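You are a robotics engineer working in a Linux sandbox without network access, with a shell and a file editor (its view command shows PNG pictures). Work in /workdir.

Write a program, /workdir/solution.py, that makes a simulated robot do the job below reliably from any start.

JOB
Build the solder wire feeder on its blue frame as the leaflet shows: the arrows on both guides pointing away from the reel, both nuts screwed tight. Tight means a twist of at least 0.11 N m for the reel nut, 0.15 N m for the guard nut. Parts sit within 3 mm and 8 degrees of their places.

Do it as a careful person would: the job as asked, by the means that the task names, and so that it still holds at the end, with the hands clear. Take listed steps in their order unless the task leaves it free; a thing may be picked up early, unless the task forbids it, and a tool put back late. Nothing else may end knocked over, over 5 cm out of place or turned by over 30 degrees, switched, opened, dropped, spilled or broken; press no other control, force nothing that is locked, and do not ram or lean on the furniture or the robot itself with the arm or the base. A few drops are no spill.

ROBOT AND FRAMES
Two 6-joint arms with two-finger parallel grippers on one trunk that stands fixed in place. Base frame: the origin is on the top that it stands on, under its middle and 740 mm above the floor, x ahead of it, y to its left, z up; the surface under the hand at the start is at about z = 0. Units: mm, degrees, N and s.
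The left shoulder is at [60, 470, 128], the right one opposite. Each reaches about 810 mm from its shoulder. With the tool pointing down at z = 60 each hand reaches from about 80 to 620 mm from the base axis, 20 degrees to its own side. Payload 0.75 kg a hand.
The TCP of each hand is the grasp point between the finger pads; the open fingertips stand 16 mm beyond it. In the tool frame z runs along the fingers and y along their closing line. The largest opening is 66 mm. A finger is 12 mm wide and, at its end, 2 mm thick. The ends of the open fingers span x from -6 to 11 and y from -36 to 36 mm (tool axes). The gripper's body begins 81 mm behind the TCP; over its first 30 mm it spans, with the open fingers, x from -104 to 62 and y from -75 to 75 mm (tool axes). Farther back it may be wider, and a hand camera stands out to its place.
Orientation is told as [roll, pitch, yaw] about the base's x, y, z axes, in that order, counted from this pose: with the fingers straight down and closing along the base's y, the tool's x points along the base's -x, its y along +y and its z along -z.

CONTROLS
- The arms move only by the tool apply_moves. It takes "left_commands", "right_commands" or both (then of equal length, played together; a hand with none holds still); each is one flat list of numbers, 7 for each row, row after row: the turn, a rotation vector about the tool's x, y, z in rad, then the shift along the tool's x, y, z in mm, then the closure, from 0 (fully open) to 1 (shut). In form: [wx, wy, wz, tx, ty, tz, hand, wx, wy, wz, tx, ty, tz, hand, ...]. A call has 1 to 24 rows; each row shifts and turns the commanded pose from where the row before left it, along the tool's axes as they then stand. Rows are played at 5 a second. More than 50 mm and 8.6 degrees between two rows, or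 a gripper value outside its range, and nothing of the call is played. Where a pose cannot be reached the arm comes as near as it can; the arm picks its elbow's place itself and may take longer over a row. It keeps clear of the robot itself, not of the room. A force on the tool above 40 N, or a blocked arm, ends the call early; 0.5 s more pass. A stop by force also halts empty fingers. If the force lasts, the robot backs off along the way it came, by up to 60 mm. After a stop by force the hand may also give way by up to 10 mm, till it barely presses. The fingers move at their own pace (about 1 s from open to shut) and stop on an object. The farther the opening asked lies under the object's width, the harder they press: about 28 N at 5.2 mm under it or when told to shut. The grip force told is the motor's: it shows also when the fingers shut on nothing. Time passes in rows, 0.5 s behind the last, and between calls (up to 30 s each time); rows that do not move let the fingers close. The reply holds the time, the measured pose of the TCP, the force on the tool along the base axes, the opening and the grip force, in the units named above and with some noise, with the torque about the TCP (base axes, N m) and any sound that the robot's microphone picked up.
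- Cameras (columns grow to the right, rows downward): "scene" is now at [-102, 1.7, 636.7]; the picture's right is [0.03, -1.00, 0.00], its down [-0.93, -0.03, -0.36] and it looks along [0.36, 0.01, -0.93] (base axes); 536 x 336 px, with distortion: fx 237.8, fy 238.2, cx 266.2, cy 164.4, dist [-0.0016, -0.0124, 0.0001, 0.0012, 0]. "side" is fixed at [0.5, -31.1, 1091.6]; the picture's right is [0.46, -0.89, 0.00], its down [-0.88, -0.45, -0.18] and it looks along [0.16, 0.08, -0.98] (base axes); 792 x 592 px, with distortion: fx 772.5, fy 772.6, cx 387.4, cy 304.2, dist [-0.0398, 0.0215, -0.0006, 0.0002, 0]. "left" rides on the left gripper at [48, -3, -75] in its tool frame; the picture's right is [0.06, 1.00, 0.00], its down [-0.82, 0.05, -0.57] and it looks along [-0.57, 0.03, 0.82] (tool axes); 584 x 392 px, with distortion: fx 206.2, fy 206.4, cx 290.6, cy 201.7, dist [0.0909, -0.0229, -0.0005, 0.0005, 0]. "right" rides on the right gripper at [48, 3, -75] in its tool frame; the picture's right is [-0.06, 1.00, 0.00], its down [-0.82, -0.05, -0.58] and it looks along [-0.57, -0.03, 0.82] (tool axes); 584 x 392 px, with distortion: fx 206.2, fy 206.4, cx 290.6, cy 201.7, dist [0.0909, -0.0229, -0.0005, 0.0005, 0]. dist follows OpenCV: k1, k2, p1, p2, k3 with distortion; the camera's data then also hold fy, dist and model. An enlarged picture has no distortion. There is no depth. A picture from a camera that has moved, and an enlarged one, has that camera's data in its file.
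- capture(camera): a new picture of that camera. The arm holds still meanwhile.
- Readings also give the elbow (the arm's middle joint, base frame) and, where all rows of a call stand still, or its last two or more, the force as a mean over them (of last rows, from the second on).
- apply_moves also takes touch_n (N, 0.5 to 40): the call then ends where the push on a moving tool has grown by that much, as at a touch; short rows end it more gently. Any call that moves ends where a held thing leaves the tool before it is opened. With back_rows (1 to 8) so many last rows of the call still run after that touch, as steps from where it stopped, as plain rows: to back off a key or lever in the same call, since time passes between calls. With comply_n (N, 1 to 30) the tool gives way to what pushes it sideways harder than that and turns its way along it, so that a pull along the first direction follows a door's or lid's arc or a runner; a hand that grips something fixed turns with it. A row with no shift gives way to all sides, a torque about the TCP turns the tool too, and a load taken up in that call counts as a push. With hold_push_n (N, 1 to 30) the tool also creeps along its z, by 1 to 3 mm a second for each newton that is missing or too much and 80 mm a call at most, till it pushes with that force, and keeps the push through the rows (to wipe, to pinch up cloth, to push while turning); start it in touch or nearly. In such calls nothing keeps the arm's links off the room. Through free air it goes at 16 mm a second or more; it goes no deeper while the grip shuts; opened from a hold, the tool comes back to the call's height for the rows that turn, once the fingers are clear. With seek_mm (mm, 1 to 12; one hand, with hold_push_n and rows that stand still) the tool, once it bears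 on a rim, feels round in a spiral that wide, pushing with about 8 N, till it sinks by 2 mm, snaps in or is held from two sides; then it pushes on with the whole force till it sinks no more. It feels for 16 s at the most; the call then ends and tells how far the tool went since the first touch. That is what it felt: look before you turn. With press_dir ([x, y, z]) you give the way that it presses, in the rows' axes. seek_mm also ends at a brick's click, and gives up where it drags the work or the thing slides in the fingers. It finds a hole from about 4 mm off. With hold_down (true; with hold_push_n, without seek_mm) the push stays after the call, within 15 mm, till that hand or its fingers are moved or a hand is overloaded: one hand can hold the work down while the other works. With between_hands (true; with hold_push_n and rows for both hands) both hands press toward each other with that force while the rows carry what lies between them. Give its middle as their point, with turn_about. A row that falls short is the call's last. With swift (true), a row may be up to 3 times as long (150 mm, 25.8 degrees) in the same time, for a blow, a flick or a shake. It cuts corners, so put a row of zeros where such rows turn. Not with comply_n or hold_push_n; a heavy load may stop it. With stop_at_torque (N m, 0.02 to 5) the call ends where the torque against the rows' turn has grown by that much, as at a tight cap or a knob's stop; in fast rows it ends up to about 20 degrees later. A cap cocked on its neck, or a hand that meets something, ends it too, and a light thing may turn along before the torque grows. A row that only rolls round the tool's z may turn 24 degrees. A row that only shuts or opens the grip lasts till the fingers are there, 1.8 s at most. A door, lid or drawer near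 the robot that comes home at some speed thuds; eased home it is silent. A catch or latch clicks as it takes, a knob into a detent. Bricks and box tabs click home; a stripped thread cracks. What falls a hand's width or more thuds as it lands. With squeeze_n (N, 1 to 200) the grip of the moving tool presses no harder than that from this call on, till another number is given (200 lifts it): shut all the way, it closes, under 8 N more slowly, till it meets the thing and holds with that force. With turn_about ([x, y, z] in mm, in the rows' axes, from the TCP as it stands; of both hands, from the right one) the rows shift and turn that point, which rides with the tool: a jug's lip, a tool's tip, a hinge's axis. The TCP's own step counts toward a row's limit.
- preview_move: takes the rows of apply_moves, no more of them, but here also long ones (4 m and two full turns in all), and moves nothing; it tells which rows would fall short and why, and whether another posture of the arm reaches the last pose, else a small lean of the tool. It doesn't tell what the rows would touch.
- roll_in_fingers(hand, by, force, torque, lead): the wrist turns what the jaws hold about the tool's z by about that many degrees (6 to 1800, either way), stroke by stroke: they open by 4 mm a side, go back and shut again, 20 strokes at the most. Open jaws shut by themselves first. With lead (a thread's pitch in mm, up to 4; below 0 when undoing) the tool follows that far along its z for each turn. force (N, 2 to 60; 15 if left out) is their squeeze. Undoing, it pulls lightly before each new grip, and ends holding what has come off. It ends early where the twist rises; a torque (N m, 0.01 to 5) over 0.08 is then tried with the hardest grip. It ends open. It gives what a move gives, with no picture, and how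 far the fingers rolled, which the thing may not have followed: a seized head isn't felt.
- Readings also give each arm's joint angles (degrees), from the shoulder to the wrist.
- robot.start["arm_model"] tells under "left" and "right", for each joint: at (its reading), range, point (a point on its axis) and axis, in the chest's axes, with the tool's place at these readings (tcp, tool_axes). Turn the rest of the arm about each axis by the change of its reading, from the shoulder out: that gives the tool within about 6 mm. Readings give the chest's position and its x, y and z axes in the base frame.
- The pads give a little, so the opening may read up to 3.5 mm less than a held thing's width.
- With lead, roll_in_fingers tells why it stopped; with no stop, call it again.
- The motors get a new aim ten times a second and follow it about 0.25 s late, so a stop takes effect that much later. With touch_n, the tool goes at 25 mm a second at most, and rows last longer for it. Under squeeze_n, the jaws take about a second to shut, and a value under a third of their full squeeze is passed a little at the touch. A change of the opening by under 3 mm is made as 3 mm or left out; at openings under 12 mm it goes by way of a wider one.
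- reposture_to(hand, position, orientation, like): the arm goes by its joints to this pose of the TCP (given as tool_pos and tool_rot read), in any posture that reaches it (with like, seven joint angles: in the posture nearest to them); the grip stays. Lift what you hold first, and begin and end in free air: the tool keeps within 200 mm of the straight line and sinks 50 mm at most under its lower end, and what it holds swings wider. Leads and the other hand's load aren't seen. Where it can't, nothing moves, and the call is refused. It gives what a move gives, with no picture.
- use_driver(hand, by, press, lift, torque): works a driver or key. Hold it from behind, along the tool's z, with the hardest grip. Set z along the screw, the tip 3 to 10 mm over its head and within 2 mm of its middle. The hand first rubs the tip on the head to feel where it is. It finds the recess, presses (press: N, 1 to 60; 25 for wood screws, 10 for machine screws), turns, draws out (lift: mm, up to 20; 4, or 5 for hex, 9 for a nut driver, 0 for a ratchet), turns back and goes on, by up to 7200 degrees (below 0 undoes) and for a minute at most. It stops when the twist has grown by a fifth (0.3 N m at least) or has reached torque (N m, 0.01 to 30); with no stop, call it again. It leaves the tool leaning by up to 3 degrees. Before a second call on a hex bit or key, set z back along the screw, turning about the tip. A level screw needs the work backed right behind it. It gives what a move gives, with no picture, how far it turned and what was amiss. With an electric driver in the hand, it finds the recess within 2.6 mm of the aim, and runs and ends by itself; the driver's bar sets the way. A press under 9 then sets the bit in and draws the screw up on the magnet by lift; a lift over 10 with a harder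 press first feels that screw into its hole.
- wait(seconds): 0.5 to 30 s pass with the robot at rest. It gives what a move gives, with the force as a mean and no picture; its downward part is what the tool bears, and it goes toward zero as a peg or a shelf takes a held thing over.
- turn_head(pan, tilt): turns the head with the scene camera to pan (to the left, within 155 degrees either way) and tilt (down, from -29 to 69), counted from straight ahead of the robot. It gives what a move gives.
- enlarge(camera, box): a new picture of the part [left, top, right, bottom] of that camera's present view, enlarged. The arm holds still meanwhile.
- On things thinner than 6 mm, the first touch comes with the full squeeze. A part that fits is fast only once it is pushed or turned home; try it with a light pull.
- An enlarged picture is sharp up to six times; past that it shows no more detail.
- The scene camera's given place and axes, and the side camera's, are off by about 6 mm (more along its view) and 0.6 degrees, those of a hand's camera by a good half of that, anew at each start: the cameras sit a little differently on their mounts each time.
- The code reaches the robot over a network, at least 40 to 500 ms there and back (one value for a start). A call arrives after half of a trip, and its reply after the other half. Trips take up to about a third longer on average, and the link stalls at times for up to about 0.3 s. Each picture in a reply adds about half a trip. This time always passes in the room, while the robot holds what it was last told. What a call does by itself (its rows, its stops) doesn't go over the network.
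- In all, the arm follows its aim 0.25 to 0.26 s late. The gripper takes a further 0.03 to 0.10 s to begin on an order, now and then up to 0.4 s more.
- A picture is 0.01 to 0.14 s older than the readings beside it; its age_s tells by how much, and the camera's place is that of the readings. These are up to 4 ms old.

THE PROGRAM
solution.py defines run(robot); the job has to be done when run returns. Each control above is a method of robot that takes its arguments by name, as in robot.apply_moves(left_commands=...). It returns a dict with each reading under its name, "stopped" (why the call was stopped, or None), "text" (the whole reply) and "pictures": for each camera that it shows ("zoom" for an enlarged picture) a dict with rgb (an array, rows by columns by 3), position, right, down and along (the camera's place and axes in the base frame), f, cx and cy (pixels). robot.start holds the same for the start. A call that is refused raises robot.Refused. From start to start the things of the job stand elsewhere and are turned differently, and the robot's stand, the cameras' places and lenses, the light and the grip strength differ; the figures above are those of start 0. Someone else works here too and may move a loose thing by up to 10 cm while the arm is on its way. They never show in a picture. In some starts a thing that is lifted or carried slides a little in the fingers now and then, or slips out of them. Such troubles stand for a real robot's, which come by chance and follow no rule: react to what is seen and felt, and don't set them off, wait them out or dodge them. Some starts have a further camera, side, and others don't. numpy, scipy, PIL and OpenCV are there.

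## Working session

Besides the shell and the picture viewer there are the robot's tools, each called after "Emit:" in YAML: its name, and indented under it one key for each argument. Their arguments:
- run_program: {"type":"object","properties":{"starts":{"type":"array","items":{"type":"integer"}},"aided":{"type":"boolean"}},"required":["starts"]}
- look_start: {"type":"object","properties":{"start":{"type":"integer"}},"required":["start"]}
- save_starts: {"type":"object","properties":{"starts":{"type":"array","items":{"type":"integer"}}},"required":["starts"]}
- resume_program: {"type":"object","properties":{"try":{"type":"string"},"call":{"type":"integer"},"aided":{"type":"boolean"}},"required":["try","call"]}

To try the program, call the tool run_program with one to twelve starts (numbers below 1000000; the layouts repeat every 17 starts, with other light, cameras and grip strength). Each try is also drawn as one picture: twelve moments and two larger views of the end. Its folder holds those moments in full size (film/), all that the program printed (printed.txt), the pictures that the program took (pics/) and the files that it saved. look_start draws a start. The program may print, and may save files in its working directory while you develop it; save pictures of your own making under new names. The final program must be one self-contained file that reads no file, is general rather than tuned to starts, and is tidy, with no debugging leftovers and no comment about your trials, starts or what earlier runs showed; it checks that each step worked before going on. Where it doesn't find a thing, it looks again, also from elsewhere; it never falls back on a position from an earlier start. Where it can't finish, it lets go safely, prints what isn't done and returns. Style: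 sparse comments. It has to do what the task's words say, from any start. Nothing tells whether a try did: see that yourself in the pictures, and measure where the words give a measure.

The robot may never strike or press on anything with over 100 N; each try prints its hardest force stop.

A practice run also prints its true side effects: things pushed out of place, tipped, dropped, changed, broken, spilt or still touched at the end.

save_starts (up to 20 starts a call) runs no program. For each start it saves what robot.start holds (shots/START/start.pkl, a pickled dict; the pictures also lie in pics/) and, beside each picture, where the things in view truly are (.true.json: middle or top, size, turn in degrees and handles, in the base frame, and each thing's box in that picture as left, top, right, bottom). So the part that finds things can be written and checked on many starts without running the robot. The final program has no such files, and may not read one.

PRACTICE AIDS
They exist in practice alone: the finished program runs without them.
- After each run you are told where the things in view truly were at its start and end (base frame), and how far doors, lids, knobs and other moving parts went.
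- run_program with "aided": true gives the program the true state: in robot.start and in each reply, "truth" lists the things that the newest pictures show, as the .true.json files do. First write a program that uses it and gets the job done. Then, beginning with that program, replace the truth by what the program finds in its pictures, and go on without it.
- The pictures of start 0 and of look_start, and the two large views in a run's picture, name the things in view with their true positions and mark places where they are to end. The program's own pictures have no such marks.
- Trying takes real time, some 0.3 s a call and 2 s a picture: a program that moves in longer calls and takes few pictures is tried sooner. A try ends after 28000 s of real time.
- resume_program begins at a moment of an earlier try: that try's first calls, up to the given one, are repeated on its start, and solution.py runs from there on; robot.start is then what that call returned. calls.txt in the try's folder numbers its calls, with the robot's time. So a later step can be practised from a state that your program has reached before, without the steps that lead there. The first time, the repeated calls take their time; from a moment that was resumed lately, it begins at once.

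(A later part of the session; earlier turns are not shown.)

```bash
cd /workdir; sed -n 268,315p src/h_job.py; cat src/g_room.py
```

```text
            raise Trouble(f"the {kind.name} is being moved")
        arm.settle(closer @ grasp.tool @ shift(z=-4), 2, 2.5)
        self.centre(arm, closer @ grasp.tool, 1.0 if kind.torque else 1.5, 1.5)
        if arm.force[2] > 12:
            arm.move(shift(z=1.5) @ arm.tool, free=False)
        self.shut(arm, kind, grasp, closer)
        self.astray = None

    def lift(self, arm):
        """Lifts a part a little, out from under the frame's plate if need be, and checks how it hangs."""
        kind, gripped = arm.load, arm.held
        X = apply(inv(self.room.frame) @ arm.tool @ gripped, kind.shape.skin)
        if X[:, 2].max() < -5:
            steps = sorted((step for r in range(0, 25, 3) for step in ring(0, 0, 0, r, 4)), key=norm)
            out = next((step for step in steps if FRAME.distance((X + step) * [1, 1, 0]) > 3), np.zeros(3))
            if out.any():
                arm.move(shift(*self.room.frame[:3, :3] @ out + [0, 0, 2]) @ arm.tool, 6, free=False)
        arm.settle(shift(z=20) @ arm.tool, 5, 8)
        self.sight.inspect(arm, frame=False)
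        if apply(arm.held @ inv(gripped), [0, 0, TIP])[2] > TIP + 4.5:
            raise Trouble(f"the {kind.name} has slid in the fingers")

    def release(self, arm):
        kind, arm.load = arm.load, None
        arm.relax()
        arm.grip(self.opening(kind, arm.grasp, arm.tool))
        LOG(f"released z {arm.tool[2, 3]:.1f} F {arm.force}")  # dev
        arm.move(arm.raised(arm.tool @ shift(z=-kind.depth(arm.grasp.tool) - 14), 0), 15, free=False)

    def put_down(self, arm, place):
        """Sets the held part on the bench; it stays tilted if the hand would have to lean too far."""
        kind = arm.load

        def goal(height):
            tool = place @ inv(arm.held)
            tool = tool if tilt_of(tool @ DOWN) < LEAN - 8 else place @ arm.grasp.tool
            return shift(z=height) @ kind.standing(tool @ arm.held) @ inv(arm.held)

        if norm((arm.tool - goal(0))[:2, 3]) > 15 or norm(arm.miss(goal(0))[3:]) > 25:
            self.travel(arm, arm.raised(goal(0)))
        arm.settle(goal(30), 5, 6)
        if self.sight.see_load(arm):
            arm.settle(goal(8), 3, 3)
        arm.sink(goal(0), press=2.5)
        LOG("put down", twist(inv(place) @ arm.tool @ arm.held).round(1), arm.force)  # dev
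        part = arm.tool @ arm.held
        self.room.loose[kind] = upright(part, 0)
        if tilt_of(part) > 8 or not arm.sureness:


# ---------------------------------------------------------------- what stands where

class Room:
    def __init__(self, robot, arms):
        self.robot, self.arms = robot, arms
        self.frame = self.leaflet = self.overview = None
        self.loose, self.glimpsed = {}, {}
        self.seated = []
        self.absent = []
        self.head_error = np.eye(4)

    def panorama(self):
        """The head camera's view, put together from nine enlarged pictures."""
        whole = self.robot.capture(camera="scene")["pictures"]["scene"]
        height, width = whole["rgb"].shape[:2]
        wide = {key: whole[key] for key in ("position", "right", "down", "along")}
        wide.update({key: 3 * whole[key] for key in ("f", "cx", "cy")}, rgb=np.zeros((3 * height, 3 * width, 3), np.uint8))
        for j, i in itertools.product(range(3), repeat=2):
            box = [i * width // 3, j * height // 3, (i + 1) * width // 3, (j + 1) * height // 3]
            tile = self.robot.enlarge(camera="scene", box=box)["pictures"]["zoom"]
            k = wide["f"] / tile["f"]
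            warp = np.array([[k, 0, wide["cx"] - k * tile["cx"]], [0, k, wide["cy"] - k * tile["cy"]]])
            cv2.warpAffine(np.asarray(tile["rgb"], np.uint8), warp, (3 * width, 3 * height), wide["rgb"],
                           cv2.INTER_LINEAR, cv2.BORDER_TRANSPARENT)
        view = View(wide)
        view.pose = self.head_error @ view.pose
        return view

    def on_bench(self, p):
        reach = min(norm(p - arm.shoulder[:2]) for arm in self.arms)
        if self.leaflet is not None:
            x, y, _ = apply(inv(self.leaflet), [*p, 0])
            if x > 10 and abs(y) < 215 + 0.3 * x:
                return False
        return 100 < reach < 680 and p[0] > -120 and abs(p[1]) < 680 and norm(p) > 55

    def survey(self):
        """Finds the frame and the loose parts with the head camera."""
        self.robot.turn_head(pan=0, tilt=69)
        view = self.overview = self.panorama()
        if self.leaflet is None:
            merit, leaflet = find_leaflet(view)
            self.leaflet = leaflet if merit > 0.08 else None
        if self.frame is None:
            finds = search(BASE, Tones(view), np.array([250, 0, PLATE_Z]), 720, allowed=self.on_bench)
            self.frame = upright(finds[0][1], PLATE_Z) if finds and finds[0][0] > 0.6 else None
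        built = [] if self.frame is None else [(shape, T, 3) for shape, T, _ in [(FRAME, self.frame, 0), *self.mounted(self.frame)]]
        tones = Tones(view, hidden_by(view, built) if built else None)
        finds = [(quality, kind, upright(T, 0)) for kind in PARTS if kind not in self.seated
                 for quality, T in search(kind, tones, np.array([250.0, 0, 0]), 720, built, self.on_bench)]
        found = {}
        for quality, kind, T in sorted(finds, key=lambda f: -f[0]):
            taken = [*found.values(), *(P for other, P in self.absent if other is kind)]
            if quality > 0.72 and kind not in found and all(norm(P[:2, 3] - T[:2, 3]) > 20 for P in taken):
                found[kind] = T
                if kind not in self.loose or all(kind.differs(T, old[kind]) for old in (self.loose, self.glimpsed) if kind in old):
                    self.loose[kind] = T
                    LOG(f"survey {kind.name} {quality:.2f} {T[:3, 3].round()} {yaw_of(T):.0f}")  # dev
        self.glimpsed = found
        LOG("unseen", [k.name for k in PARTS if k not in found and k not in self.seated])  # dev
        SHOW("survey", [view], [(kind.shape, T, []) for kind, T in found.items()])  # dev

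    def glimpses(self, kind, view, last):
        """Points on the bench or the frame where a part's colour shows, the likeliest first."""
        centre, half, cell = np.array([250.0, 0]), 340, 2.0
        key = flatten(view, Stain(kind, view, self.known(kind)).key, 10, centre, half, cell)
        found = []
        for strength, row, col in blobs(key, kind.blob / cell):
            low = np.r_[centre + (np.array([col, row]) - half) * cell, 10]
            high = view.on_plane(view.pixels(low), PLATE_Z + 14)[0]
            point = high if self.headroom(high[None] - [0, 0, 22]) < 5 else low
            if self.on_bench(point[:2]) and self.vacant(kind, point):
                found.append((strength / (1 + norm(point[:2] - last) / 250), point))
        return [point for _, point in sorted(found, key=lambda f: -f[0])]

    def correct_head(self, step):
        """Allows for the head camera's error, once a hand has shown it."""
        self.head_error = step @ self.head_error
        self.loose, self.glimpsed = ({kind: step @ T for kind, T in known.items()} for known in (self.loose, self.glimpsed))
        if self.leaflet is not None:
            self.leaflet = step @ self.leaflet

    def forget(self, kind):
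        """Notes that a part is not where it was thought to be."""
        self.absent.append((kind, self.loose.pop(kind)))

    def parts(self, without=None):
        placed = [*self.loose.items(), *((kind, self.frame @ kind.seat) for kind in self.seated)]
        return [(kind, T) for kind, T in placed if kind is not without]

    def vacant(self, kind, point):
        """Whether no other part is known to be there."""
        return all(norm(apply(T, other.centre) - point) > 14 for other, T in self.parts(kind))

    def known(self, without):
        """The frame and the other parts, as things that hide a part."""
        return [(SCREEN, self.frame, 1.0)] + [(kind.shape, T, 1.0) for kind, T in self.parts(without)]

    def mounted(self, frame, without=None):
        """The seated parts, as things that hide others."""
        return [(kind.shape, frame @ kind.seat, 0.8) for kind in self.seated if kind is not without]

    def solids(self, without=None):
        """The things whose places are well known, and the leaflet, as shapes with their poses."""
        known = [(kind.shape, T) for kind, T in self.parts(without)] + [(FRAME, self.frame)] * (self.frame is not None)
        return known + [(MAST, np.eye(4))], [(LEAFLET, self.leaflet)] * (self.leaflet is not None)

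    def obstacles(self, without=None):
        return [np.vstack([apply(T, shape.skin) for shape, T in group] + [np.zeros((0, 3))]) for group in self.solids(without)]

    def headroom(self, X):
        """How far the lowest of the points X lies over the bench or the frame's plate."""
        return min(X[:, 2].min(), SLAB.distance(apply(inv(self.frame), X)))

    def top(self, X, without):
        """The height of the tallest thing on the bench near the points X; small things are taken to lie anywhere."""
        near = [(shape, T) for shape, T in self.solids(without)[0] if shape.distance(apply(inv(T), X) * [1, 1, 0]) < 25]
        return max([20] + [apply(T, shape.points)[:, 2].max() for shape, T in near])

    def free_space(self, without):
        """A function that tells how far points on the bench lie from whatever stands there."""
        corner, cell = np.array([-100.0, -700.0]), 2.0
        free = np.zeros((700, 300), np.uint8)
        free[60:-60, 30:-30] = 1
        outlines = [apply(T, shape.points) for shape, T in self.solids(without)[0]]
        outlines += [ring(*arm.shoulder, 110) for arm in self.arms]
        if self.leaflet is not None:
            outlines.append(apply(self.leaflet, rect(-15, 300, -230, 230, 0)))
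        for X in outlines:
            cv2.fillConvexPoly(free, cv2.convexHull(((X[:, :2] - corner) / cell).astype(np.int32)), 0)
        distance = cv2.distanceTransform(free, cv2.DIST_L2, 5) * cell

        def room(X):
            col, row = np.clip((X[..., :2] - corner) / cell, 0, [299, 699]).astype(int).T
            return distance[row, col]

        return room


def clearance(tool, gap, obstacles):
    """The room round the gripper in mm; the leaflet is less surely known and counts as nearer."""
    room = np.inf
    for points, doubt in zip(obstacles, (0, 10)):
        X = apply(inv(tool), points[norm(points - apply(tool, [0, 0, -90])) < 200])
        room = min(room, fingers(round(gap)).distance(X) - doubt, WRIST.distance(X) - doubt - 3)
    lowest = apply(tool, WRIST.points)[:, 2].min()
    return min(room, lowest - 3)


# ---------------------------------------------------------------- planning

LEAN = 40
Carry = collections.namedtuple("Carry", "cost arm grasp pick put final")


class Planner:
    def __init__(self, room):
        self.room = room

    def route(self, arm, q):
        """A clear way at travelling height to the motor angles q."""
        obstacles = self.room.obstacles(arm.load)
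        start = arm.joints_for(arm.raised(arm.tool), arm.q + arm.offsets)
        start = arm.q if start is None else start
        ways = [[q]]
        for radius, z, roll in itertools.product((330, 260), (TRAVEL_Z + 20, 260), (start[5], q[5])):
            swing = np.radians(-arm.side * (start[0] + q[0]) / 2)
            via = arm.joints_for(shift(*arm.shoulder[:2] + radius * np.array([np.cos(swing), np.sin(swing)]), z) @ DOWN)
            ways += [[np.r_[via[:5], roll], q]] if via is not None else []
        best = (-np.inf, None)
        for way in ways:
            path = [p for a, b in zip([start] + way, way) for p in arm.path(a, b, 28 if arm.load else 45)]
            rooms = [clearance(arm.chain.forward(p + arm.offsets), arm.gap, obstacles) for p in [start] + path]
            best = max(best, (min(rooms), path), key=lambda b: b[0])
            if min(rooms) >= min(15, rooms[0], rooms[-1]):
                break
        path = self.lowered(arm, [start] + best[1], obstacles) if arm.load else [start] + best[1]
        return (arm.path(arm.q, path[0]) if arm.tool[2, 3] < TRAVEL_Z - 8 else []) + path[1:]

    def lowered(self, arm, path, obstacles):
        """The same way, but with the load as near to the bench as the things on it allow."""
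        def clear(tool):
            load = apply(tool @ arm.held, arm.load.shape.skin)
            return (norm(tool[:2, 3] - arm.shoulder[:2]) > 200 and load[:, 2].min() > self.room.top(load, arm.load) + 18
                    and clearance(tool, arm.gap, obstacles) > 20)

        poses = [arm.chain.forward(q + arm.offsets) for q in path]
        drops = np.array([next((d for d in (90, 75, 60, 45, 30) if clear(shift(z=-d) @ T)), 0) for T in poses])
        drops[0] *= arm.tool[2, 3] < TRAVEL_Z - 8
        apart = np.abs(np.arange(len(path))[:, None] - np.arange(len(path)))
        drops = (drops + 25 * np.maximum(apart - 1, 0)).min(1)
        return [arm.chain.inverse(shift(z=-d) @ T, q) - arm.offsets for d, T, q in zip(drops, poses, path)]

    def vantage(self, arm, point, distance, roll, aside=(0, 0), slant=-0.2):
        """A clear pose of the hand from which its camera sees the point, the wrist rolled as near to roll as may be."""
        obstacles = self.room.obstacles(arm.load)
        options = []
        for yaw in range(0, 360, 20):
            wanted = shift(*point) @ shift(*aside) @ turn(z=yaw) @ DOWN @ shift(slant * distance, 0, -distance)
            tool = arm.raised(wanted)
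            q = arm.joints_for(tool)
            if q is not None:
                cramped = max(20 - clearance(tool, arm.gap, obstacles), 0)
                options.append((abs(q[5] - roll) + 2 * norm(tool[:3, 3] - wanted[:3, 3]) + 10 * cramped, yaw, tool))
        if not options:
            raise Trouble(f"the {arm.hand} arm can't reach")
        return min(options)[2]

    def cost(self, arm, tool, width, obstacles, rise=45.0):
        """How awkward it is to come down to a pose of the gripper from that far above; infinite if it can't be had."""
        above = shift(z=rise) @ tool
        wrist = apply(above, [0, 0, -arm.chain.hand_length]) - arm.shoulder
        slack = arm.chain.stretch - norm(wrist)
        out = tool[:2, 3] - arm.shoulder[:2]
        radial = np.r_[out / norm(out), 0]
        nearest = 135 + 42 * min(abs(tool[:3, 1] @ radial) / 0.8, 1) + 57 * tool[:3, 2] @ radial - 0.3 * (tool[2, 3] - 18)
        q = arm.joints_for(tool) if slack > 10 and norm(out) > nearest - 12 and tilt_of(tool @ DOWN) < LEAN + 3 else None
        if q is None or abs(q[5]) > 162 or abs(q[3]) > 75 or q[4] < 15 or arm.joints_for(arm.raised(tool), q + arm.offsets) is None:
            return np.inf
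        room = min(clearance(T, width + 4, obstacles) for T in (tool, shift(z=20) @ tool, above, arm.raised(above)))
        scrape = max(1.5 - self.room.headroom(apply(tool, fingers(round(width)).points)), 0)
        return (60 / (max(room, 0) + 1.5) + 10 * max(-room, 0) + 10 * scrape + (q[5] / 110) ** 2
                + max(70 - slack, 0) ** 2 / 400 + max(nearest + 20 - norm(out), 0) / 2)

    def holds(self, kind, part, takers, obstacles, rise=45.0, extra=lambda tool: 0.0):
        """For each arm and grasp, the few best turns of a part at that pose, as (cost, pose)."""
        found = []
        for arm, grasp in takers:
            poses = [part @ t for t in kind.turns]
            rated = [(self.cost(arm, T @ grasp.tool, grasp.width, obstacles, rise) + extra(T @ grasp.tool), T) for T in poses]
            found.append(sorted((r for r in rated if r[0] < np.inf), key=lambda r: r[0])[:8])
        return found

    def blindness(self, tool):
        """Grows as the camera stands off the frame's middle, where it sees less of it."""
        x, y, _ = apply(inv(self.room.frame) @ tool, [60, 0, 0])
        return np.hypot(0.6 * x, y) / 30

    def carries(self, kind):
        """Ways to take a part to its seat, or to a place from which that is easier; the best first."""
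        obstacles = self.room.obstacles(kind)
        options = self.rightings(kind, obstacles) if tilt_of(self.room.loose[kind]) > 10 else []
        fitters = list(itertools.product(self.room.arms, kind.grasps))
        puts = self.holds(kind, self.room.frame @ kind.seat, fitters, obstacles, kind.entry + 12, self.blindness)
        picks = self.holds(kind, self.room.loose[kind], fitters, obstacles)
        direct = [Carry(a + b + grasp.cost + abs(yaw_of(inv(pick) @ put)) / 200, arm, grasp, pick, put, True)
                  for (arm, grasp), here, there in zip(fitters, picks, puts) for (a, pick), (b, put) in itertools.product(here, there)]
        direct.sort(key=lambda carry: carry.cost)
        yield from (carry for carry in direct if carry.cost < 25)

        movers = list(itertools.product(self.room.arms, kind.all_grasps))
        picks = self.holds(kind, self.room.loose[kind], movers, obstacles)
        movers = sorted(((here[0][0] + mover[1].cost, mover, here) for mover, here in zip(movers, picks) if here), key=lambda m: m[0])
        fitters = [(there[0][0] + fitter[1].cost, fitter) for fitter, there in zip(fitters, puts) if there]
        options += [carry for carry in direct if carry.cost >= 25]
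        for arm in self.room.arms:
            mine = [m for m in movers if m[1][0] is arm][:4]
            for T in self.places(kind, arm, {fitter[0] for _, fitter in fitters}) if mine and fitters else []:
                places = self.holds(kind, T, [m[1] for m in mine], obstacles, 35)
                again = self.holds(kind, T, [fitter for _, fitter in fitters], obstacles)
                rest = min((c + here[0][0] for (c, _), here in zip(fitters, again) if here), default=np.inf)
                options += [Carry(a + grasp.cost + there[0][0] + rest + 4, arm, grasp, pick, there[0][1], False)
                            for (_, (_, grasp), here), there in zip(mine, places) if there and rest < np.inf for a, pick in here[:3]]
        yield from sorted(options, key=lambda carry: carry.cost)

    def rightings(self, kind, obstacles):
        """Ways to take a part that has tipped over, and to set it down as upright as may be."""
        picks = []
        for grasp in kind.side_grasps:
            poses = [self.room.loose[kind] @ t for t in kind.turns]
            slants = [abs((T @ grasp.tool)[2, 1]) for T in poses]
            picks += [(self.cost(arm, T @ grasp.tool, grasp.width, obstacles) + grasp.cost + 25 * slant, arm, grasp, T)
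                      for T, slant in zip(poses, slants) if slant < 0.5 for arm in self.room.arms]
        picks = sorted((p for p in picks if p[0] < 130), key=lambda p: p[0] + tilt_of(self.lie(p[2])))
        return [Carry(a + b + 15, arm, grasp, pick, put, False)
                for a, arm, grasp, pick in picks[:8] for b, put in self.settings(kind, arm, grasp, obstacles)[:3]]

    @staticmethod
    def lie(grasp):
        """The most upright turn that the hand can give a part near the bench."""
        T = min((DOWN @ turn(y=lean) @ inv(grasp.tool) for lean in range(-LEAN, LEAN + 1, 4)), key=tilt_of)
        return pose(rot=T[:3, :3]) if tilt_of(T) > 5 else np.eye(4)

    def settings(self, kind, arm, grasp, obstacles):
        """Poses in which a hand can set a part down on the bench, as (cost, pose), the best first."""
        rated = [(self.cost(arm, T @ grasp.tool, grasp.width, obstacles, 35) + tilt_of(T), T)
                 for T in self.places(kind, arm, [arm], self.lie(grasp))]
        return sorted((r for r in rated if r[0] < np.inf), key=lambda r: r[0])

    def places(self, kind, mover, takers, lie=None):
        """Free poses of a part on the bench, upright or turned as lie is, within reach of its mover and of a taker."""
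        room = self.room.free_space(kind)
        spots = np.array(list(itertools.product(range(0, 440, 10), range(-400, 401, 10))), float)
        reach = [norm(spots - arm.shoulder[:2]) for arm in (mover, *takers)]
        far = np.maximum(reach[0], np.min(reach[1:], axis=0))
        merit = (np.minimum(room(spots) - kind.size, 50) - 0.5 * np.maximum(far - 530, 0)
                 - np.maximum(260 - np.min(reach, axis=0), 0) - 0.02 * norm(spots - mover.tool[:2, 3]))
        merit[(far > 610) | (room(spots) < 15)] = -np.inf
        for _ in range(6):
            if merit.max() == -np.inf:
                return
            spot = spots[merit.argmax()]
            merit[norm(spots - spot) < 35] = -np.inf
            for yaw in range(0, 360, 30) if kind.period > 60 or lie is not None else [0]:
                T = shift(*spot) @ turn(z=yaw) @ (np.eye(4) if lie is None else lie) @ shift(*-kind.middle)
                if room(apply(T, kind.shape.skin)).min() > 12:
                    yield kind.standing(T)
```

```bash
cd /workdir; cat src/f_arm.py src/d_parts.py; cat /tmp/cs2.py /tmp/c10.py
```

```text
# ---------------------------------------------------------------- arms

JOINTS = [0, 1, 3, 4, 5, 6]
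OPEN = 66.0
TRAVEL_Z = 150.0
FRICTION = np.array([0.22, 0.55, 0.45, 0.08, 0.05, 0.2])


class Trouble(Exception):
    """A step did not work."""


class Slip(Trouble):
    """A part fell from the fingers."""

    def __init__(self, kind, place):
        super().__init__(f"the {kind.name} slipped out of the fingers")
        self.place = place


class Unseen(Trouble):
    """The frame is not where it was."""


class Missing(Trouble):
    """A thing is nowhere to be found."""


class Chain:
    """An arm's six moving joints."""

    def __init__(self, start, hand):
        model = start["arm_model"][hand]
        chest = pose(start["chest position"], Rotation.from_matrix(np.transpose(start["chest axes"])).as_matrix())
        self.rest = np.array(model["at"])[JOINTS]
        self.limits = np.array(model["range"])[JOINTS]
        self.points = apply(chest, model["point"])[JOINTS]
        self.axes = np.array(model["axis"])[JOINTS] @ chest[:3, :3].T
        self.axes /= norm(self.axes)[:, None]
        self.tool = chest @ pose(model["tcp"], Rotation.from_matrix(np.transpose(model["tool_axes"])).as_matrix())
        self.stretch = norm(self.points[2] - self.points[1]) + norm(self.points[4] - self.points[2])
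        self.hand_length = norm(self.tool[:3, 3] - self.points[4])

    def walk(self, q):
        """The tool's pose, and each joint's point and axis."""
        T, points, axes = np.eye(4), [], []
        turns = Rotation.from_rotvec(self.axes * np.radians(q - self.rest)[:, None]).as_matrix()
        for point, axis, R in zip(self.points, self.axes, turns):
            points.append(apply(T, point))
            axes.append(T[:3, :3] @ axis)
            T = T @ pose(point - R @ point, R)
        return T @ self.tool, np.array(points), np.array(axes)

    def forward(self, q):
        return self.walk(q)[0]

    def inverse(self, goal, q):
        q = np.array(q, float)
        for _ in range(40):
            T, points, axes = self.walk(q)
            miss = np.r_[goal[:3, 3] - T[:3, 3], 3 * twist(goal @ inv(T))[3:]]
            if np.abs(miss).max() < 1e-3:
                break
            J = np.vstack([np.radians(np.cross(axes, T[:3, 3] - points)).T, 3 * axes.T])
            step = np.linalg.solve(J.T @ J + 1e-3 * np.eye(6), J.T @ miss)
            q += step * min(1, 25 / np.abs(step).max())
        return q


class Arm:
    """One arm. Poses are true ones: the joints' offsets and the camera's mount are allowed for."""

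    def __init__(self, robot, hand):
        self.robot, self.hand = robot, hand
        self.side = 1 if hand == "left" else -1
        self.chain = Chain(robot.start, hand)
        self.shoulder = self.chain.points[1]
        self.offsets = np.zeros(6)
        self.bias = np.array([0, -0.6, -0.6, 0, 0, 0])
        self.closure = 0.0
        self.calibrated = False
        self.load = self.grasp = self.held = None
        self.sureness = self.held_gap = 0.0
        self.drift = np.zeros(3)
        self.note(robot.start)
        self.aim = self.read
        self.lens = View(robot.start["pictures"][hand])
        self.given_mount = self.mount = pose((48, -3 * self.side, -75), (inv(self.read) @ self.lens.pose)[:3, :3])
        self.drift = (self.lens.pose @ inv(self.mount) - self.read)[:3, 3]

    def note(self, reply):
        """Takes in a reply's readings; drift is by how much they lie off the places told with the pictures."""
        self.read = pose(reply[self.hand + "_tool_pos"] + self.drift) @ turn(*reply[self.hand + "_tool_rot"]) @ DOWN
        self.q = self.chain.inverse(self.read, np.array(reply[self.hand + "_joint angles"])[JOINTS])
        self.gap = reply[self.hand + "_finger_gap"]
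        self.force = np.array(reply[self.hand + "_contact_force"], float)
        self.torque = reply[self.hand + "_torque"][2]
        self.stopped = reply["stopped"]

    @property
    def tool(self):
        return self.chain.forward(self.q + self.offsets)

    @property
    def rolled(self):
        return -self.side * self.q[5]

    def joints_for(self, goal, near=None):
        """Motor angles that put the tool at goal, or None if it is out of reach."""
        if near is None:
            dx, dy = goal[:2, 3] - self.shoulder[:2]
            swing = -self.side * np.degrees(np.arctan2(dy, dx))
            near = [swing, 15, 70, 0, 90, wrap(swing + self.side * yaw_of(goal @ DOWN))]
        q = self.chain.inverse(goal, near) - self.offsets
        within = np.all((q > self.chain.limits[:, 0] + 4) & (q < self.chain.limits[:, 1] - 4))
        return q if within and norm(self.chain.forward(q + self.offsets)[:3, 3] - goal[:3, 3]) < 0.1 else None

    def raised(self, T, z=TRAVEL_Z):
        """The pose lifted to travelling height, and drawn in if the arm would be stretched there."""
        T = shift(z=max(z - T[2, 3], 0)) @ T
        wrist = apply(T, [0, 0, -self.chain.hand_length]) - self.shoulder
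        over = norm(wrist[:2]) - np.sqrt((self.chain.stretch - 18) ** 2 - wrist[2] ** 2)
        return shift(*-wrist[:2] / norm(wrist[:2]) * max(over, 0)) @ T

    def path(self, q0, q1, step=45.0):
        """Motor angles along a path that is straight in height, distance and bearing from the shoulder."""
        ends = [self.chain.forward(q + self.offsets) for q in (q0, q1)]
        a, b = (complex(*(T[:2, 3] - self.shoulder[:2])) for T in ends)
        swing = np.angle(b / a)
        length = norm(np.array([abs(b) - abs(a), swing * max(abs(a), abs(b)), ends[1][2, 3] - ends[0][2, 3]]))
        change = q1 - q0
        angle = np.hypot(change[5] - change[0], norm(twist(ends[1] @ inv(ends[0]) @ turn(z=-yaw_of(ends[1] @ inv(ends[0]))))[3:]))
        out = []
        count = int(max(length / step, angle / 7.5)) + 1
        for t in np.arange(1, count + 1) / count:
            q = q0 + t * change + self.offsets
            T = self.chain.forward(q)
            at = (abs(a) + t * (abs(b) - abs(a))) * np.exp(1j * (np.angle(a) + t * swing))
            T[:3, 3] = [self.shoulder[0] + at.real, self.shoulder[1] + at.imag, ends[0][2, 3] * (1 - t) + ends[1][2, 3] * t]
            out.append(self.chain.inverse(T, q) - self.offsets)
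        return out

    def send(self, rows, **options):
        """Plays rows of turn and shift; False if the call was stopped."""
        for k in range(0, len(rows), 24):
            batch = rows[k:k + 24]
            commands = [float(x) for d in batch for x in (*np.radians(d[3:]), *d[:3], self.closure)]
            self.note(self.robot.apply_moves(**{self.hand + "_commands": commands}, **options))
            self.aim = functools.reduce(np.matmul, map(untwist, batch), self.aim)
            if self.stopped:
                LOG('STOP', self.stopped[:130], twist(inv(self.aim) @ self.read).round(1))  # dev
                self.aim = self.read
            if self.load and (self.gap < self.held_gap - 5 or "left the tool" in (self.stopped or "")):
                kind, self.load = self.load, None
                LOG('LOST', self.tool[:3, 3].round(), self.gap)  # dev
                self.relax()
                self.grip(self.held_gap + 4)
                raise Slip(kind, self.tool[:2, 3])
            if self.stopped:
                return False
        return True

    def reposture(self, position, **options):
        """Goes by the joints to a position, the fingers straight down; this also sets the aim exactly."""
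        self.note(self.robot.reposture_to(hand=self.hand, position=[float(x) for x in position], orientation=[0, 0, 0], **options))
        self.aim = self.read if self.stopped else shift(*position) @ DOWN

    def play(self, aims, **options):
        poses = [self.aim]
        for aim in aims:
            last = poses[-1]
            d = twist(inv(last) @ aim)
            count = int(max(norm(d[:3]) / 49.5, norm(d[3:]) / 8.5)) + 1
            poses += [last @ untwist(d * k / count) for k in range(1, count + 1)]
        return self.send([twist(inv(a) @ b) for a, b in zip(poses, poses[1:])], **options)

    def roll(self, angle, step=23.5, **options):
        """Turns the wrist about the tool's z; clockwise, seen from above, for angles over 0."""
        count = int(abs(angle) / step) + 1
        return self.send([np.array([0, 0, 0, 0, 0, angle / count])] * count, **options)

    def follow(self, path, free=True, **options):
        """Runs along motor angles, each aimed past its goal by the joint's sag and friction."""
        aims, start, last = [], self.q, self.q
        command = self.chain.inverse(self.aim, self.q)
        for q in path:
            moving = np.abs(q - last) > 0.04
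            command = np.where(moving, q + self.bias + FRICTION * np.sign(q - last), command)
            aims.append(self.chain.forward(command))
            last = np.where(moving, q, last)
        done = self.play(aims, **options)
        if done and free:
            self.bias += 0.7 * np.where(last != start, last - self.q, 0).clip(-1.5, 1.5)
        return done

    def move(self, goal, step=45.0, free=True, **options):
        q = self.joints_for(goal, self.q + self.offsets)
        if q is None:
            raise Trouble(f"the {self.hand} arm can't reach")
        return self.follow(self.path(self.q, q, step), free, **options)

    def miss(self, goal):
        return twist(inv(goal) @ self.tool)

    def settle(self, goal, across=1.0, up=2.0, tries=5):
        """Moves through free air until the tool is that near to goal."""
        for _ in range(tries):
            if not self.move(goal):
                raise Trouble(f"the {self.hand} arm was stopped: {self.stopped}")
            miss = self.miss(goal)
            LOG(f"  settle {_ + 1} {miss.round(1)} F {self.force} z {self.tool[2, 3]:.1f}")  # dev
            if norm(miss[:2]) < across and abs(miss[2]) < up:
                break
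        if norm(miss[:3]) > 8:
            raise Trouble(f"the {self.hand} arm does not get to its place")

    def sink(self, goal, step=6.0, press=3.0):
        """Goes down to goal in short steps, for as long as there is room; so the soft arm never presses hard."""
        slow = False
        for _ in range(24):
            height = self.tool[2, 3] - goal[2, 3]
            aim = max(height - step - 2.5 * slow, -press)
            done = self.move(shift(z=aim) @ goal, 3.2, free=False)
            gain = height - (self.tool[2, 3] - goal[2, 3])
            LOG(f"  sink {height:.1f} -> {height - gain:.1f} F {self.force}")  # dev
            if not done or aim == -press or (slow and gain < 1.5):
                break
            slow = gain < 3

    def allows(self, path):
        """Whether the robot would go along these motor angles without falling short."""
        aims = [self.aim] + [self.chain.forward(q) for q in path[::-1][::len(path) // 23 + 1][::-1]]
        steps = [twist(inv(a) @ b) for a, b in zip(aims, aims[1:])]
        rows = [float(x) for d in steps for x in (*np.radians(d[3:]), *d[:3], self.closure)]
        reply = self.robot.preview_move(**{self.hand + "_commands": rows})
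        if f"{self.hand} hand would fall short" in reply: LOG("preview", reply["text"][:400])  # dev
        return f"{self.hand} hand would fall short" not in reply

    def relax(self):
        """Aims at where the arm is, so that it stays there when nothing holds it any more."""
        self.play([self.chain.forward(self.q + self.bias)])

    def grip(self, gap, **options):
        self.closure = float(np.clip(1 - gap / OPEN, 0, 1))
        self.play([self.aim], **options)

    def sighted(self, picture):
        view = View(picture)
        view.joints = self.chain.inverse(view.pose @ inv(self.given_mount), self.q)
        step = 0.15 * (view.pose @ inv(self.given_mount) - self.read)[:3, 3]
        self.drift, self.read = self.drift + step, shift(*step) @ self.read
        view.tool = self.chain.forward(view.joints + self.offsets)
        view.pose = view.tool @ self.mount
        view.fingers = (fingers(round(self.gap)), view.tool, 1.5)
        return view

    def look(self):
        return self.sighted(self.robot.capture(camera=self.hand)["pictures"][self.hand])

    def zoom(self, points, margin=8.0):
        """An enlarged picture of some points in the room."""
        self.lens.pose = self.tool @ self.mount
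        uv = self.lens.pixels(points)
        room = margin * self.lens.f[0] / norm(np.mean(points, axis=0) - self.lens.pose[:3, 3])
        half = self.lens.size / 2 * np.clip(((np.ptp(uv, axis=0) + 2 * room) / self.lens.size).max(), 0.2, 0.98)
        middle = np.clip((uv.min(0) + uv.max(0)) / 2, half, self.lens.size - 1 - half)
        box = [int(x) for x in (*(middle - half), *(middle + half))]
        return self.sighted(self.robot.enlarge(camera=self.hand, box=box)["pictures"]["zoom"])


# ---------------------------------------------------------------- what to know of each thing

class Kind:
    """A thing to find. period: the turn after which it looks alike (0 round, 180 but for its arrow)."""

    def __init__(self, name, shape, key, period=0, patches=None, coloured=(0,), reversible=False):
        self.name, self.shape, self.key, self.period, self.reversible = name, shape, key, period, reversible
        solids = [shape.solid(k) for k in coloured]
        self.body = Shape([(solid, 1) for solid in solids])
        self.centre = np.average([solid.mean(0) for solid in solids], 0, [ConvexHull(solid).volume for solid in solids])
        self.patches = patches or solids
        face = np.vstack(self.patches)
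        low, high = face.min(0), face.max(0)
        self.middle = np.r_[(low + high)[:2] / 2, 0]
        self.size = norm(face[:, :2] - self.middle[:2]).max()
        self.blob = 0.2 * np.sqrt(np.prod((high - low)[:2])) + 2
        self.face = high[2]
        self.height = shape.points[:, 2].max()
        self.turns = [turn(z=a) for a in {0: range(0, 360, 15), 60: range(0, 360, 60)}.get(period, [0])]

    def spread(self, across, up, tilt, yaw):
        return [across, across, up, tilt, tilt, yaw if self.period else 0.01]

    def alike(self, T, near):
        """The pose that looks the same as T and is turned most nearly like near."""
        off = yaw_of(inv(T) @ near)
        return T @ turn(z={0: off, 60: off - wrap(off, 60)}.get(self.period, 0))

    def standing(self, T):
        """The pose lowered or raised till the part just touches the bench."""
        return shift(z=-apply(T, self.shape.points)[:, 2].min()) @ T

    def differs(self, T, old):
        change = twist(inv(old) @ self.alike(T, old))
        return norm(change[:2]) > 10 or abs(change[5]) > 20

    def arrow(self, view, T):
        """How clearly a guide's arrow points along its x: 0.2 at best, below 0 if it points the other way."""
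        if self.period != 180 or (view.pose - T)[:3, 3] @ T[:3, 2] < 0.3 * norm((view.pose - T)[:3, 3]):
            return 0.0
        spots = np.array([[-2.7, -2.7, 28], [-2.7, 2.7, 28], [2.7, -2.7, 28], [2.7, 2.7, 28]])
        light = np.log(view.sample(view.smooth, view.pixels(apply(T, spots))[None])[0].max(-1) + 10)
        return float(np.clip(0.5 * (light[2:].mean() - light[:2].mean()), -0.2, 0.2))

    def fitted(self, seat, entry, grasps, spare=(), torque=0.0):
        """Its seat on the frame, how far above that it meets its pin, and the grasps to fit it or only to move it."""
        self.seat, self.entry, self.torque, self.grasps = shift(*seat), entry, torque, grasps
        self.pinches = [*grasps, *spare]
        self.all_grasps = [g for g in self.pinches + self.leaning((-22, 22), 1.5, 6) if self.graspable(g)]
        return self

    def leaning(self, angles, depth, cost):
        """The grasps swung about their closing lines, with the fingertips that far beyond those."""
        return [g._replace(tool=g.tool @ shift(2.5, 0, TIP - 3) @ turn(y=angle) @ shift(-2.5, 0, depth - TIP), cost=g.cost + cost)
                for g in self.pinches for angle in angles]

    def graspable(self, grasp):
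        return fingers(round(grasp.width + 2)).distance(apply(inv(grasp.tool), self.shape.skin)) > -0.5

    def side_grasps(self):
        angles = range(-180, 180, 10)
        return [g for g in self.leaning(angles, 4, 0) + self.leaning(angles, 1, 8) if self.graspable(g)]

    def depth(self, tool):
        """How far the fingertips reach past the part's near side, the tool being there in the part's frame."""
        X = apply(inv(tool), self.shape.skin)
        return TIP - X[np.abs(X[:, 0]) < 25, 2].min()


Grasp = collections.namedtuple("Grasp", "tool width cost")


def pinch(width, x, y, tips, yaws=(0,), cost=0.0, inset=2.5):
    """Grasps with the middle of the fingertips at x, y and tips in the part's frame."""
    return [Grasp(shift(x, y, tips + TIP) @ turn(z=yaw) @ DOWN @ shift(-inset), width, cost) for yaw in yaws]


BOTH_WAYS, CROSSWISE = (0, 180), (90, 270)
GUIDE_GRASPS = pinch(30, 0, 0, 13, BOTH_WAYS), [g for y in (-11, 11) for z in (21, 3) for g in pinch(16, 0, y, z, CROSSWISE, 8)]
BASE = Kind("frame", FRAME, lambda t: t.blue(), 360)
PARTS = [
    Kind("pinch lever", LEVER, lambda t: t.tinted(76, 13, 0.4), 360, coloured=(0, 1))
    .fitted((38, 38, 0), 19, pinch(40.5, -4, -11.25, 4.5, BOTH_WAYS, -18) + pinch(20, -4, -21.5, 4, CROSSWISE, 8),
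            pinch(18, -26, 0, 4, BOTH_WAYS, 6) + pinch(18, 33, 0, 4, BOTH_WAYS, 10)),
    Kind("pinch roller", PINCH_ROLLER, lambda t: t.tinted(4, 20, 0.4), reversible=True)
    .fitted((34, 14.8, 10), 16, pinch(26, 0, 0, 5, inset=2)),
    Kind("drive roller", DRIVE_ROLLER, lambda t: t.tinted(77, 12, 0.4) * (0.6 + 0.4 * band(t.chroma, 0, 1.2, 0.2)), 60,
         reversible=True)
    .fitted((34, -11.4, 10), 15.5, pinch(26, 0, 0, 5, (0, 20, 40), inset=2)),
    Kind("inlet guide", INLET, lambda t: t.bright(), 180, [rect(-8, 8, -15, 15, 28)])
    .fitted((-8, 2, 0), 11, *GUIDE_GRASPS),
    Kind("outlet guide", OUTLET, lambda t: t.tinted(158, 25, 0.45), 180)
    .fitted((76, 1.5, 0), 11, *GUIDE_GRASPS),
    Kind("roller guard", GUARD, lambda t: np.maximum(t.tinted(45, 22, 0.2, 1.0), 0.3 * t.bright()), 360, coloured=(1,))
    .fitted((38, -45, 30), 26, pinch(18, 4, 0, 6.5, BOTH_WAYS), [g for x in (-25, 25) for g in pinch(18, x, 0, 6.5, BOTH_WAYS, 5)]),
    Kind("guard nut", GUARD_NUT, lambda t: t.tinted(82, 12, 0.5) * (0.6 + 0.4 * band(t.chroma, 1.15, 9, 0.2)), 0,
         [GUARD_NUT.solid(0)], (0, 1))
    .fitted((34, -45, 44), 12, pinch(25.4, 0, 0, 8, inset=0), torque=0.15),
    Kind("cork brake disc", CORK, lambda t: t.tinted(59, 12, 0.3, 0.9), 0, [ring(0, 0, 11, 21)], reversible=True)
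    .fitted((-66, 22, 0), 59.3, pinch(42, 0, 0, 3.5, inset=2)),
    Kind("wire reel", REEL, lambda t: t.tinted(42, 16, 0.6), 0, [REEL.solid(0)], (0, 1), reversible=True)
    .fitted((-66, 22, 11), 48.3, pinch(54, 0, 0, 22, inset=2)),
    Kind("reel nut", REEL_NUT, lambda t: t.dark(), 0, [REEL_NUT.solid(0)], (0, 1))
    .fitted((-66, 22, 47), 12.3, pinch(33.4, 0, 0, 7.5, inset=0), torque=0.11),
]
exec(open('/tmp/cs.py').read())
import re
def studies(pat='029_*',limit=99):
    for d in sorted(glob.glob(f'/workdir/runs/{pat}')):
        run=os.path.basename(d); S=int(run.split('start')[1]); P=pics_of(run); tr=truth_of(S)
        logs={int(m[1]):(np.array(m[2].split(),float),float(m[3])) for m in re.finditer(r'\[\s*(\d+)\s+\d+\] study \[(.*?)\] (\S+)',open(d+'/log.txt').read())}
        frame=None; bad=0
        for rec in fits_of(run):
            if rec['tag']=='frame': frame=upright(rec['T'][0],PLATE_Z)
            if rec['tag']!='study': continue
            point,q=logs[rec['n']]; k=KIND[rec['kind']]
            bad+=q<0.62
            if (S==52 and rec['n']>780) or (q<0.62 and bad>limit): continue
            vs=views_of(run,rec,P); mount=inv(rec['tool'])@rec['poses'][0]
            for v in vs: v.tool=v.pose@inv(mount); v.fingers=(fingers(round(rec['gap'])),v.tool,1.5)
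            i=PARTS.index(k); room=Room(None,[]); room.frame=frame; room.seated=PARTS[:i]; room.loose={p:tr[p.name] for p in PARTS[i+1:]}
            yield dict(id=f"{S}.{rec['n']}",k=k,views=vs,room=room,point=point,q=q,T=rec['T'][0])
def old():
    TUM={**pickle.load(open('/tmp/tum0.pkl','rb')),**pickle.load(open('/tmp/tum1.pkl','rb'))}
    for c in cases():
        room=Room(None,[]); room.frame=c['frame']; room.loose={KIND[n]:T for n,T in c['loose'].items() if n!=c['k'].name}
        yield dict(id=c['id'],k=c['k'],views=c['views'][1:],room=room,point=c['guess'],q=9,T=TUM[c['id']],truth=c['truth'])
exec(open('/tmp/cs2.py').read())
import itertools
want=sys.argv[2:]
for i,c in enumerate(itertools.chain(studies(limit=7),old())):
    if (c['id'] not in want) if want else i%2!=int(sys.argv[1]): continue
    k=c['k']; t0=time.time(); q,T=tumbled(k,c['views'],c['point'],c['room'].known(k),c['room'].headroom)
    a=np.degrees(np.arccos(np.clip(T[:3,2]@c['T'][:3,2],-1,1))); a=min(a,180-a) if k.reversible else a
    if k.period>60: a=norm(twist(inv(T)@c['T'])[3:])
    d=norm(apply(T,k.centre)-apply(c['T'],k.centre))
    print(c['id'],k.name[:11],f"q {c['q']:.2f}>{q:.2f} d {d:.0f} a {a:.0f} tilt {tilt_of(T):.0f}",c.get('truth',{}).get('tilt',''),apply(T,k.centre).round(),f'{time.time()-t0:.0f}s','*'*int(d>4 or a>12),flush=True)
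    if want: Image.fromarray(np.hstack([draw(v,[(k.shape,T,c['room'].known(k))],1) for v in c['views']])).save(f"/tmp/s_{c['id']}.png")
```

```bash
cd /workdir; cat src/d_models.py; cat src/b_shape.py | sed -n 1,99p; ls runs | tail -14; grep -n "study" runs/030_*start64*/log.txt | head
```

```text
# ---------------------------------------------------------------- the frame and its parts

PLATE_Z = 31.7


def pin(x, y, z0, z1, r, chamfer, rise):
    return lathe(x, y, [(r, z0), (r, z1 - rise), (r - chamfer, z1)])


def puck(r, z0, z1, bevel):
    return lathe(0, 0, [(r - bevel, z0), (r, z0 + bevel), (r, z1 - bevel), (r - bevel, z1)], 32)


def frame_shape():
    solids = [block(-102, 102, -58, 58, -5, 0, 1.5), pin(34, -11.4, 0, 10, 11, 0.7, 0.7),
              pin(34, -45, 0, 30, 7, 0.7, 0.7), pin(64, -45, 0, 30, 7, 0.7, 0.7), pin(-66, 22, 0, 45.7, 5, 0.8, 1.2),
              lathe(34, -11.4, [(4.62, 10), (4.62, 23), (3.04, 25.5)], 6)]
    marks = [(ring(34, -11.4, 25.5, 3.04, 6), 0.5)]
    pins = [(x, y, 0, 11, 2.5, 0.95, 1.4) for x, y in ((76, -7), (76, 10), (-8, -7), (-8, 11))]
    pins += [(74, 38, 0, 16, 3, 1.15, 1.7), (-4, 38, 0, 19, 4, 1.15, 1.7), (64, -45, 30, 43, 3, 1.15, 1.7),
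             (34, -45, 30, 56, 3, 1, 1), (-66, 22, 45.7, 59.3, 4, 1, 1)]
    for x, y, z0, z1, r, chamfer, rise in pins:
        solids.append(pin(x, y, z0, z1, r, chamfer, rise))
        marks += [(ring(x, y, z1, r - chamfer), 0.5), (ring(x, y, z1 - rise, r + 0.02), 0.4)]
    for x, y in itertools.product((-92, 92), (-48, 48)):
        marks += [(ring(x, y, 0.7, 3.1), 1), (ring(x, y, 1.1, 1.4), 0.5)]
    return Shape([(s, 1) for s in solids], marks)


def underside(*holes):
    return [(ring(x, y, -0.02, r), 2) for x, y, r in holes]


def guide_shape(*fittings):
    arrow = np.array([[-4, -5, 28.02], [5, 0, 28.02], [-4, 5, 28.02]])
    return Shape([(block(-8, 8, -15, 15, 0, 28, 0.8, 2.6), 1), *fittings],
                 [(arrow, 2), (rect(-8, 8, -15, 15, 27.2, 2.6), 0.5), *underside((0, -8.8, 3), (0, 8.8, 3))])


def nut_shape(r, z0, z1, collar, bore):
    return Shape([(puck(r, z0, z1, 0.1), 1), (lathe(0, 0, [(collar, 0), (collar, z0)]), 1)],
                 [(ring(0, 0, z1, r - 0.1, 32), 0.5), (ring(0, 0, z0 - 0.02, r - 0.4, 32), 0.5), *underside((0, 0, bore))],
                 [(ring(0, 0, z1 - 0.45, bore), 1)])


FRAME = frame_shape()
SCREEN = Shape([(block(-102, 102, -58, 58, -5, -3), 0)] + [(FRAME.solid(k), 0) for k in range(1, len(FRAME.solids))])
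SLAB = Shape([(block(-102, 102, -58, 58, -16, 0), 0)])
LEVER = Shape([(block(-52, 52, -9, 9, 0, 11.3, 1, 2), 1), (block(-14, 6, -31.5, -8, 0, 10, 1, 2), 1),
               (pin(-4, -23.2, 10, 26, 3.45, 1.1, 1.8), 1), (apply(turn(z=90), rod(9, 17, -17, 6, 2.5, 2.5)), 0.3)],
              [(ring(-4, -23.2, 26, 2.35), 0.5), (rect(-52, 52, -9, 9, 10.3, 2), 0.5), *underside((-42, 0, 4.5), (36, 0, 3.6))],
              [(ring(-42, 0, 10.1, 4.25), 2), (ring(36, 0, 10.1, 3.4), 2)])
PINCH_ROLLER = Shape([(puck(13, 0, 16, 1), 1)],
                     [(ring(0, 0, 16, 7.5), 1), (ring(0, 0, 16, 4.75), 0.5), (ring(0, 0, 15, 13, 32), 0.3)],
                     [(ring(0, 0, 15, 3.75), 1)])
DRIVE_ROLLER = Shape([(puck(12.55, 0, 16, 0.08), 0.4)],
                     [(ring(0, 0, 16, 6.25, 6), 1), (ring(0, 0, 16, 12.47, 32), 0.7),
                      (ring(0, 0, 8.75, 12.85, 32), 1), (ring(0, 0, 7.25, 13.05, 32), 1)],
                     [(ring(0, 0, 14.8, 4.87, 6), 1)])
INLET = guide_shape((rod(8, 18, 0, 18, 1.8, 0.9), 0.3), (rod(-10, -8, 0, 18, 4.8, 4.8), 0.5))
OUTLET = guide_shape((rod(-17.5, -8, 0, 18, 0.7, 1.2), 0.3), (rod(8, 14, 0, 18, 5, 5), 0.5),
                     (rod(14, 24, 0, 18, 2.5, 2.5), 0.5))
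GUARD = Shape([(block(-38, 38, -9, 9, 0, 14, 0.9, 2), 1), (block(-38, 38, 9, 76, 0, 3), 1)],
              [(ring(-4, 0, 14, 4.25), 0.5), (ring(26, 0, 14, 4.25), 0.5), (rect(-38, 38, -9, 9, 13.1, 2), 0.5)],
              [(ring(-4, 0, 13, 3.35), 2), (ring(26, 0, 13, 3.35), 2)])
CORK = Shape([(puck(21, 0, 11, 1.3), 0.7)], [(ring(0, 0, 9.7, 21, 32), 1), (ring(0, 0, 1.3, 21, 32), 1)],
             [(ring(0, 0, 9.5, 5.3), 1)])
REEL = Shape([(puck(27, 32.6, 36, 0.65), 1), (puck(27, 0, 3.4, 0.65), 1), (lathe(0, 0, [(23.7, 3.4), (23.7, 32.6)], 32), 1)],
             [(ring(0, 0, 36, 6.6), 0.5)], [(ring(0, 0, 34.7, 5.3), 1)])
GUARD_NUT = nut_shape(12.6, 7, 19, 7.1, 3.35)
REEL_NUT = nut_shape(16.7, 6, 20, 10, 4.45)


# ---------------------------------------------------------------- the gripper, in its tool frame

TIP = 16.0


def finger_pair(points, gap):
    return [(np.asarray(points, float) + [0, gap / 2, 0]) * [1, side, 1] for side in (-1, 1)]


@functools.lru_cache(None)
def fingers(gap):
    sections = [rect(-2.5, 8.5, 0, 2, TIP), rect(-27, 26, 3, 24, -45), rect(-22, 22, 3, 24, -72)]
    return Shape([(f, 0) for f in finger_pair(np.vstack(sections), gap)])


def finger_outline(gap):
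    lines = [[(11.63, 11.29, -4), (8.38, 1.41, 15.02)], [(6.5, 0.26, 16.97), (-0.58, 0.05, 16.2)],
             [(-3.03, 0.27, 13.52), (-15.33, 3.74, -20)]]
    return Shape([], [(f, 1) for line in lines for f in finger_pair(line, gap)])


WRIST = Shape([(block(-36, 36, -78, 78, -115, -75), 0), (block(-106, 0, -28, 28, -150, -81), 0),
               (block(0, 70, -18, 18, -105, -62), 0), (block(-50, 50, -50, 50, -250, -110), 0)])
MAST = Shape([(lathe(0, 0, [(52, 0), (52, 40), (35, 90)], 12), 0), (np.vstack([ring(0, 0, 60, 22, 8), ring(-100, 0, 620, 22, 8)]), 0)])
LEAFLET = Shape([(np.vstack([rect(0, 10, -215, 215, 0), rect(140, 200, -215, 215, 270)]), 0)])

# ---------------------------------------------------------------- shapes made of convex solids

def ring(x, y, z, r, n=24, phase=0):
    a = np.radians(phase + np.arange(n) * 360 / n)
    return np.c_[x + r * np.cos(a), y + r * np.sin(a), np.full(n, float(z))]


def lathe(x, y, profile, n=24, phase=0):
    return np.vstack([ring(x, y, z, r, n, phase) for r, z in profile])


def rect(x0, x1, y0, y1, z, corner=0.0):
    if not corner:
        return np.array([[x0, y0, z], [x1, y0, z], [x1, y1, z], [x0, y1, z]], float)
    centres = [(x1 - corner, y1 - corner), (x0 + corner, y1 - corner), (x0 + corner, y0 + corner), (x1 - corner, y0 + corner)]
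    return np.vstack([ring(x, y, z, corner, 8, 90 * k)[:3] for k, (x, y) in enumerate(centres)])


def block(x0, x1, y0, y1, z0, z1, bevel=0.0, corner=0.0):
    if not bevel:
        return np.vstack([rect(x0, x1, y0, y1, z, corner) for z in (z0, z1)])
    inner = [rect(x0 + bevel, x1 - bevel, y0 + bevel, y1 - bevel, z, corner / 2) for z in (z0, z1)]
    return np.vstack(inner + [rect(x0, x1, y0, y1, z, corner) for z in (z0 + bevel, z1 - bevel)])


def rod(x0, x1, y, z, r0, r1):
    return lathe(-z, y, [(r0, x0), (r1, x1)], 12)[:, [2, 1, 0]] * [1, 1, -1]


class Shape:
    """Solids give outlines and hide things; marks are closed lines on them, bores lie just under a top.

    Each comes with a weight that tells how well its edges show in a picture.
    """

    def __init__(self, solids, marks=(), bores=()):
        self.first_bore = sum(len(v) for v, _ in [*solids, *marks])
        marks = [*marks, *bores]
        groups = [v for v, _ in solids] + [v for v, _ in marks]
        ends = np.cumsum([len(v) for v in groups])
        index = [np.arange(e - len(v), e) for e, v in zip(ends, groups)]
        self.points = np.vstack(groups)
        self.solids = [(i, w) for i, (_, w) in zip(index, solids)]
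        self.marks = [(i, w) for i, (_, w) in zip(index[len(solids):], marks)]
        self.planes = [np.unique(ConvexHull(v).equations.round(4), axis=0) for v, _ in solids]
        self.balls = [(v.mean(0), norm(v - v.mean(0)).max()) for v, _ in solids]

    def solid(self, k):
        return self.points[self.solids[k][0]]

    def skin(self):
        """Points along the edges between each solid's corners, some 6 mm apart."""
        points = []
        for k in range(len(self.solids)):
            corners = self.solid(k)
            pairs = corners[ConvexHull(corners).simplices[:, [0, 1, 1, 2, 2, 0]].reshape(-1, 2)]
            points += [np.linspace(a, b, int(norm(a - b) / 6) + 2) for a, b in pairs]
        points = np.vstack(points)
        return points[np.unique(np.round(points / 4), axis=0, return_index=True)[1]]

    def distance(self, X):
        """How near the nearest of the points X comes, at least."""
        return min((X @ planes[:, :3].T + planes[:, 3]).max(1).min() for planes in self.planes) if len(X) else np.inf

    def hides(self, eye, X, margin=-0.05, skip=None):
        """Which of the points X are out of sight from eye (both in the shape's own frame)."""
        hidden = np.zeros(len(X), bool)
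        ray = X - eye
        unit = ray / norm(ray)[:, None]
        for k, (planes, (centre, radius)) in enumerate(zip(self.planes, self.balls)):
            near = ~hidden & (norm(np.cross(unit, centre - eye)) < radius + 2 * abs(margin))
            if skip is not None:
                near &= skip != k
            if not near.any():
                continue
            height = planes[:, :3] @ eye + planes[:, 3] - margin
            rate = ray[near] @ planes[:, :3].T
            t = -height / np.where(np.abs(rate) < 1e-9, 1e-9, rate)
            enter = np.where(rate < 0, t, 0).max(1)
            leave = np.where(rate >= 0, t, 1).min(1)
            hidden[np.flatnonzero(near)[enter < leave]] = True
        return hidden

    def edges(self, view, T):
        """Vertex pairs of the outlines and marks, with their weights and solids (-1 for marks)."""
        cam = apply(inv(view.pose) @ T, self.points)
        out = []
        for k, (index, weight) in enumerate(self.solids):
            if weight and cam[index, 2].min() > 3:
                flat = (cam[index, :2] / cam[index, 2:]).astype(np.float32)
                loop = index[cv2.convexHull(flat, returnPoints=False).ravel()]
                out.append(np.c_[loop, np.roll(loop, -1), np.tile([weight, k], (len(loop), 1))])
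        for index, weight in self.marks:
            if cam[index, 2].min() > 3:
                out.append(np.c_[index, np.roll(index, -1), np.tile([weight, -1], (len(index), 1))])
        return np.vstack(out) if out else np.zeros((0, 4))

029_start61
029_start62
030_start63
030_start64
030_start65
030_start66
030_start67
030_start68
030_start69
030_start70
030_start71
030_start72
030_start73
030_start74
156:[248  368] study [204. -56.  10.] 0.96 at [210. -53.   8.] tilt 0
362:[539  741] study [264.  65.  46.] 0.76 at [261.  64.  69.] tilt 3
```

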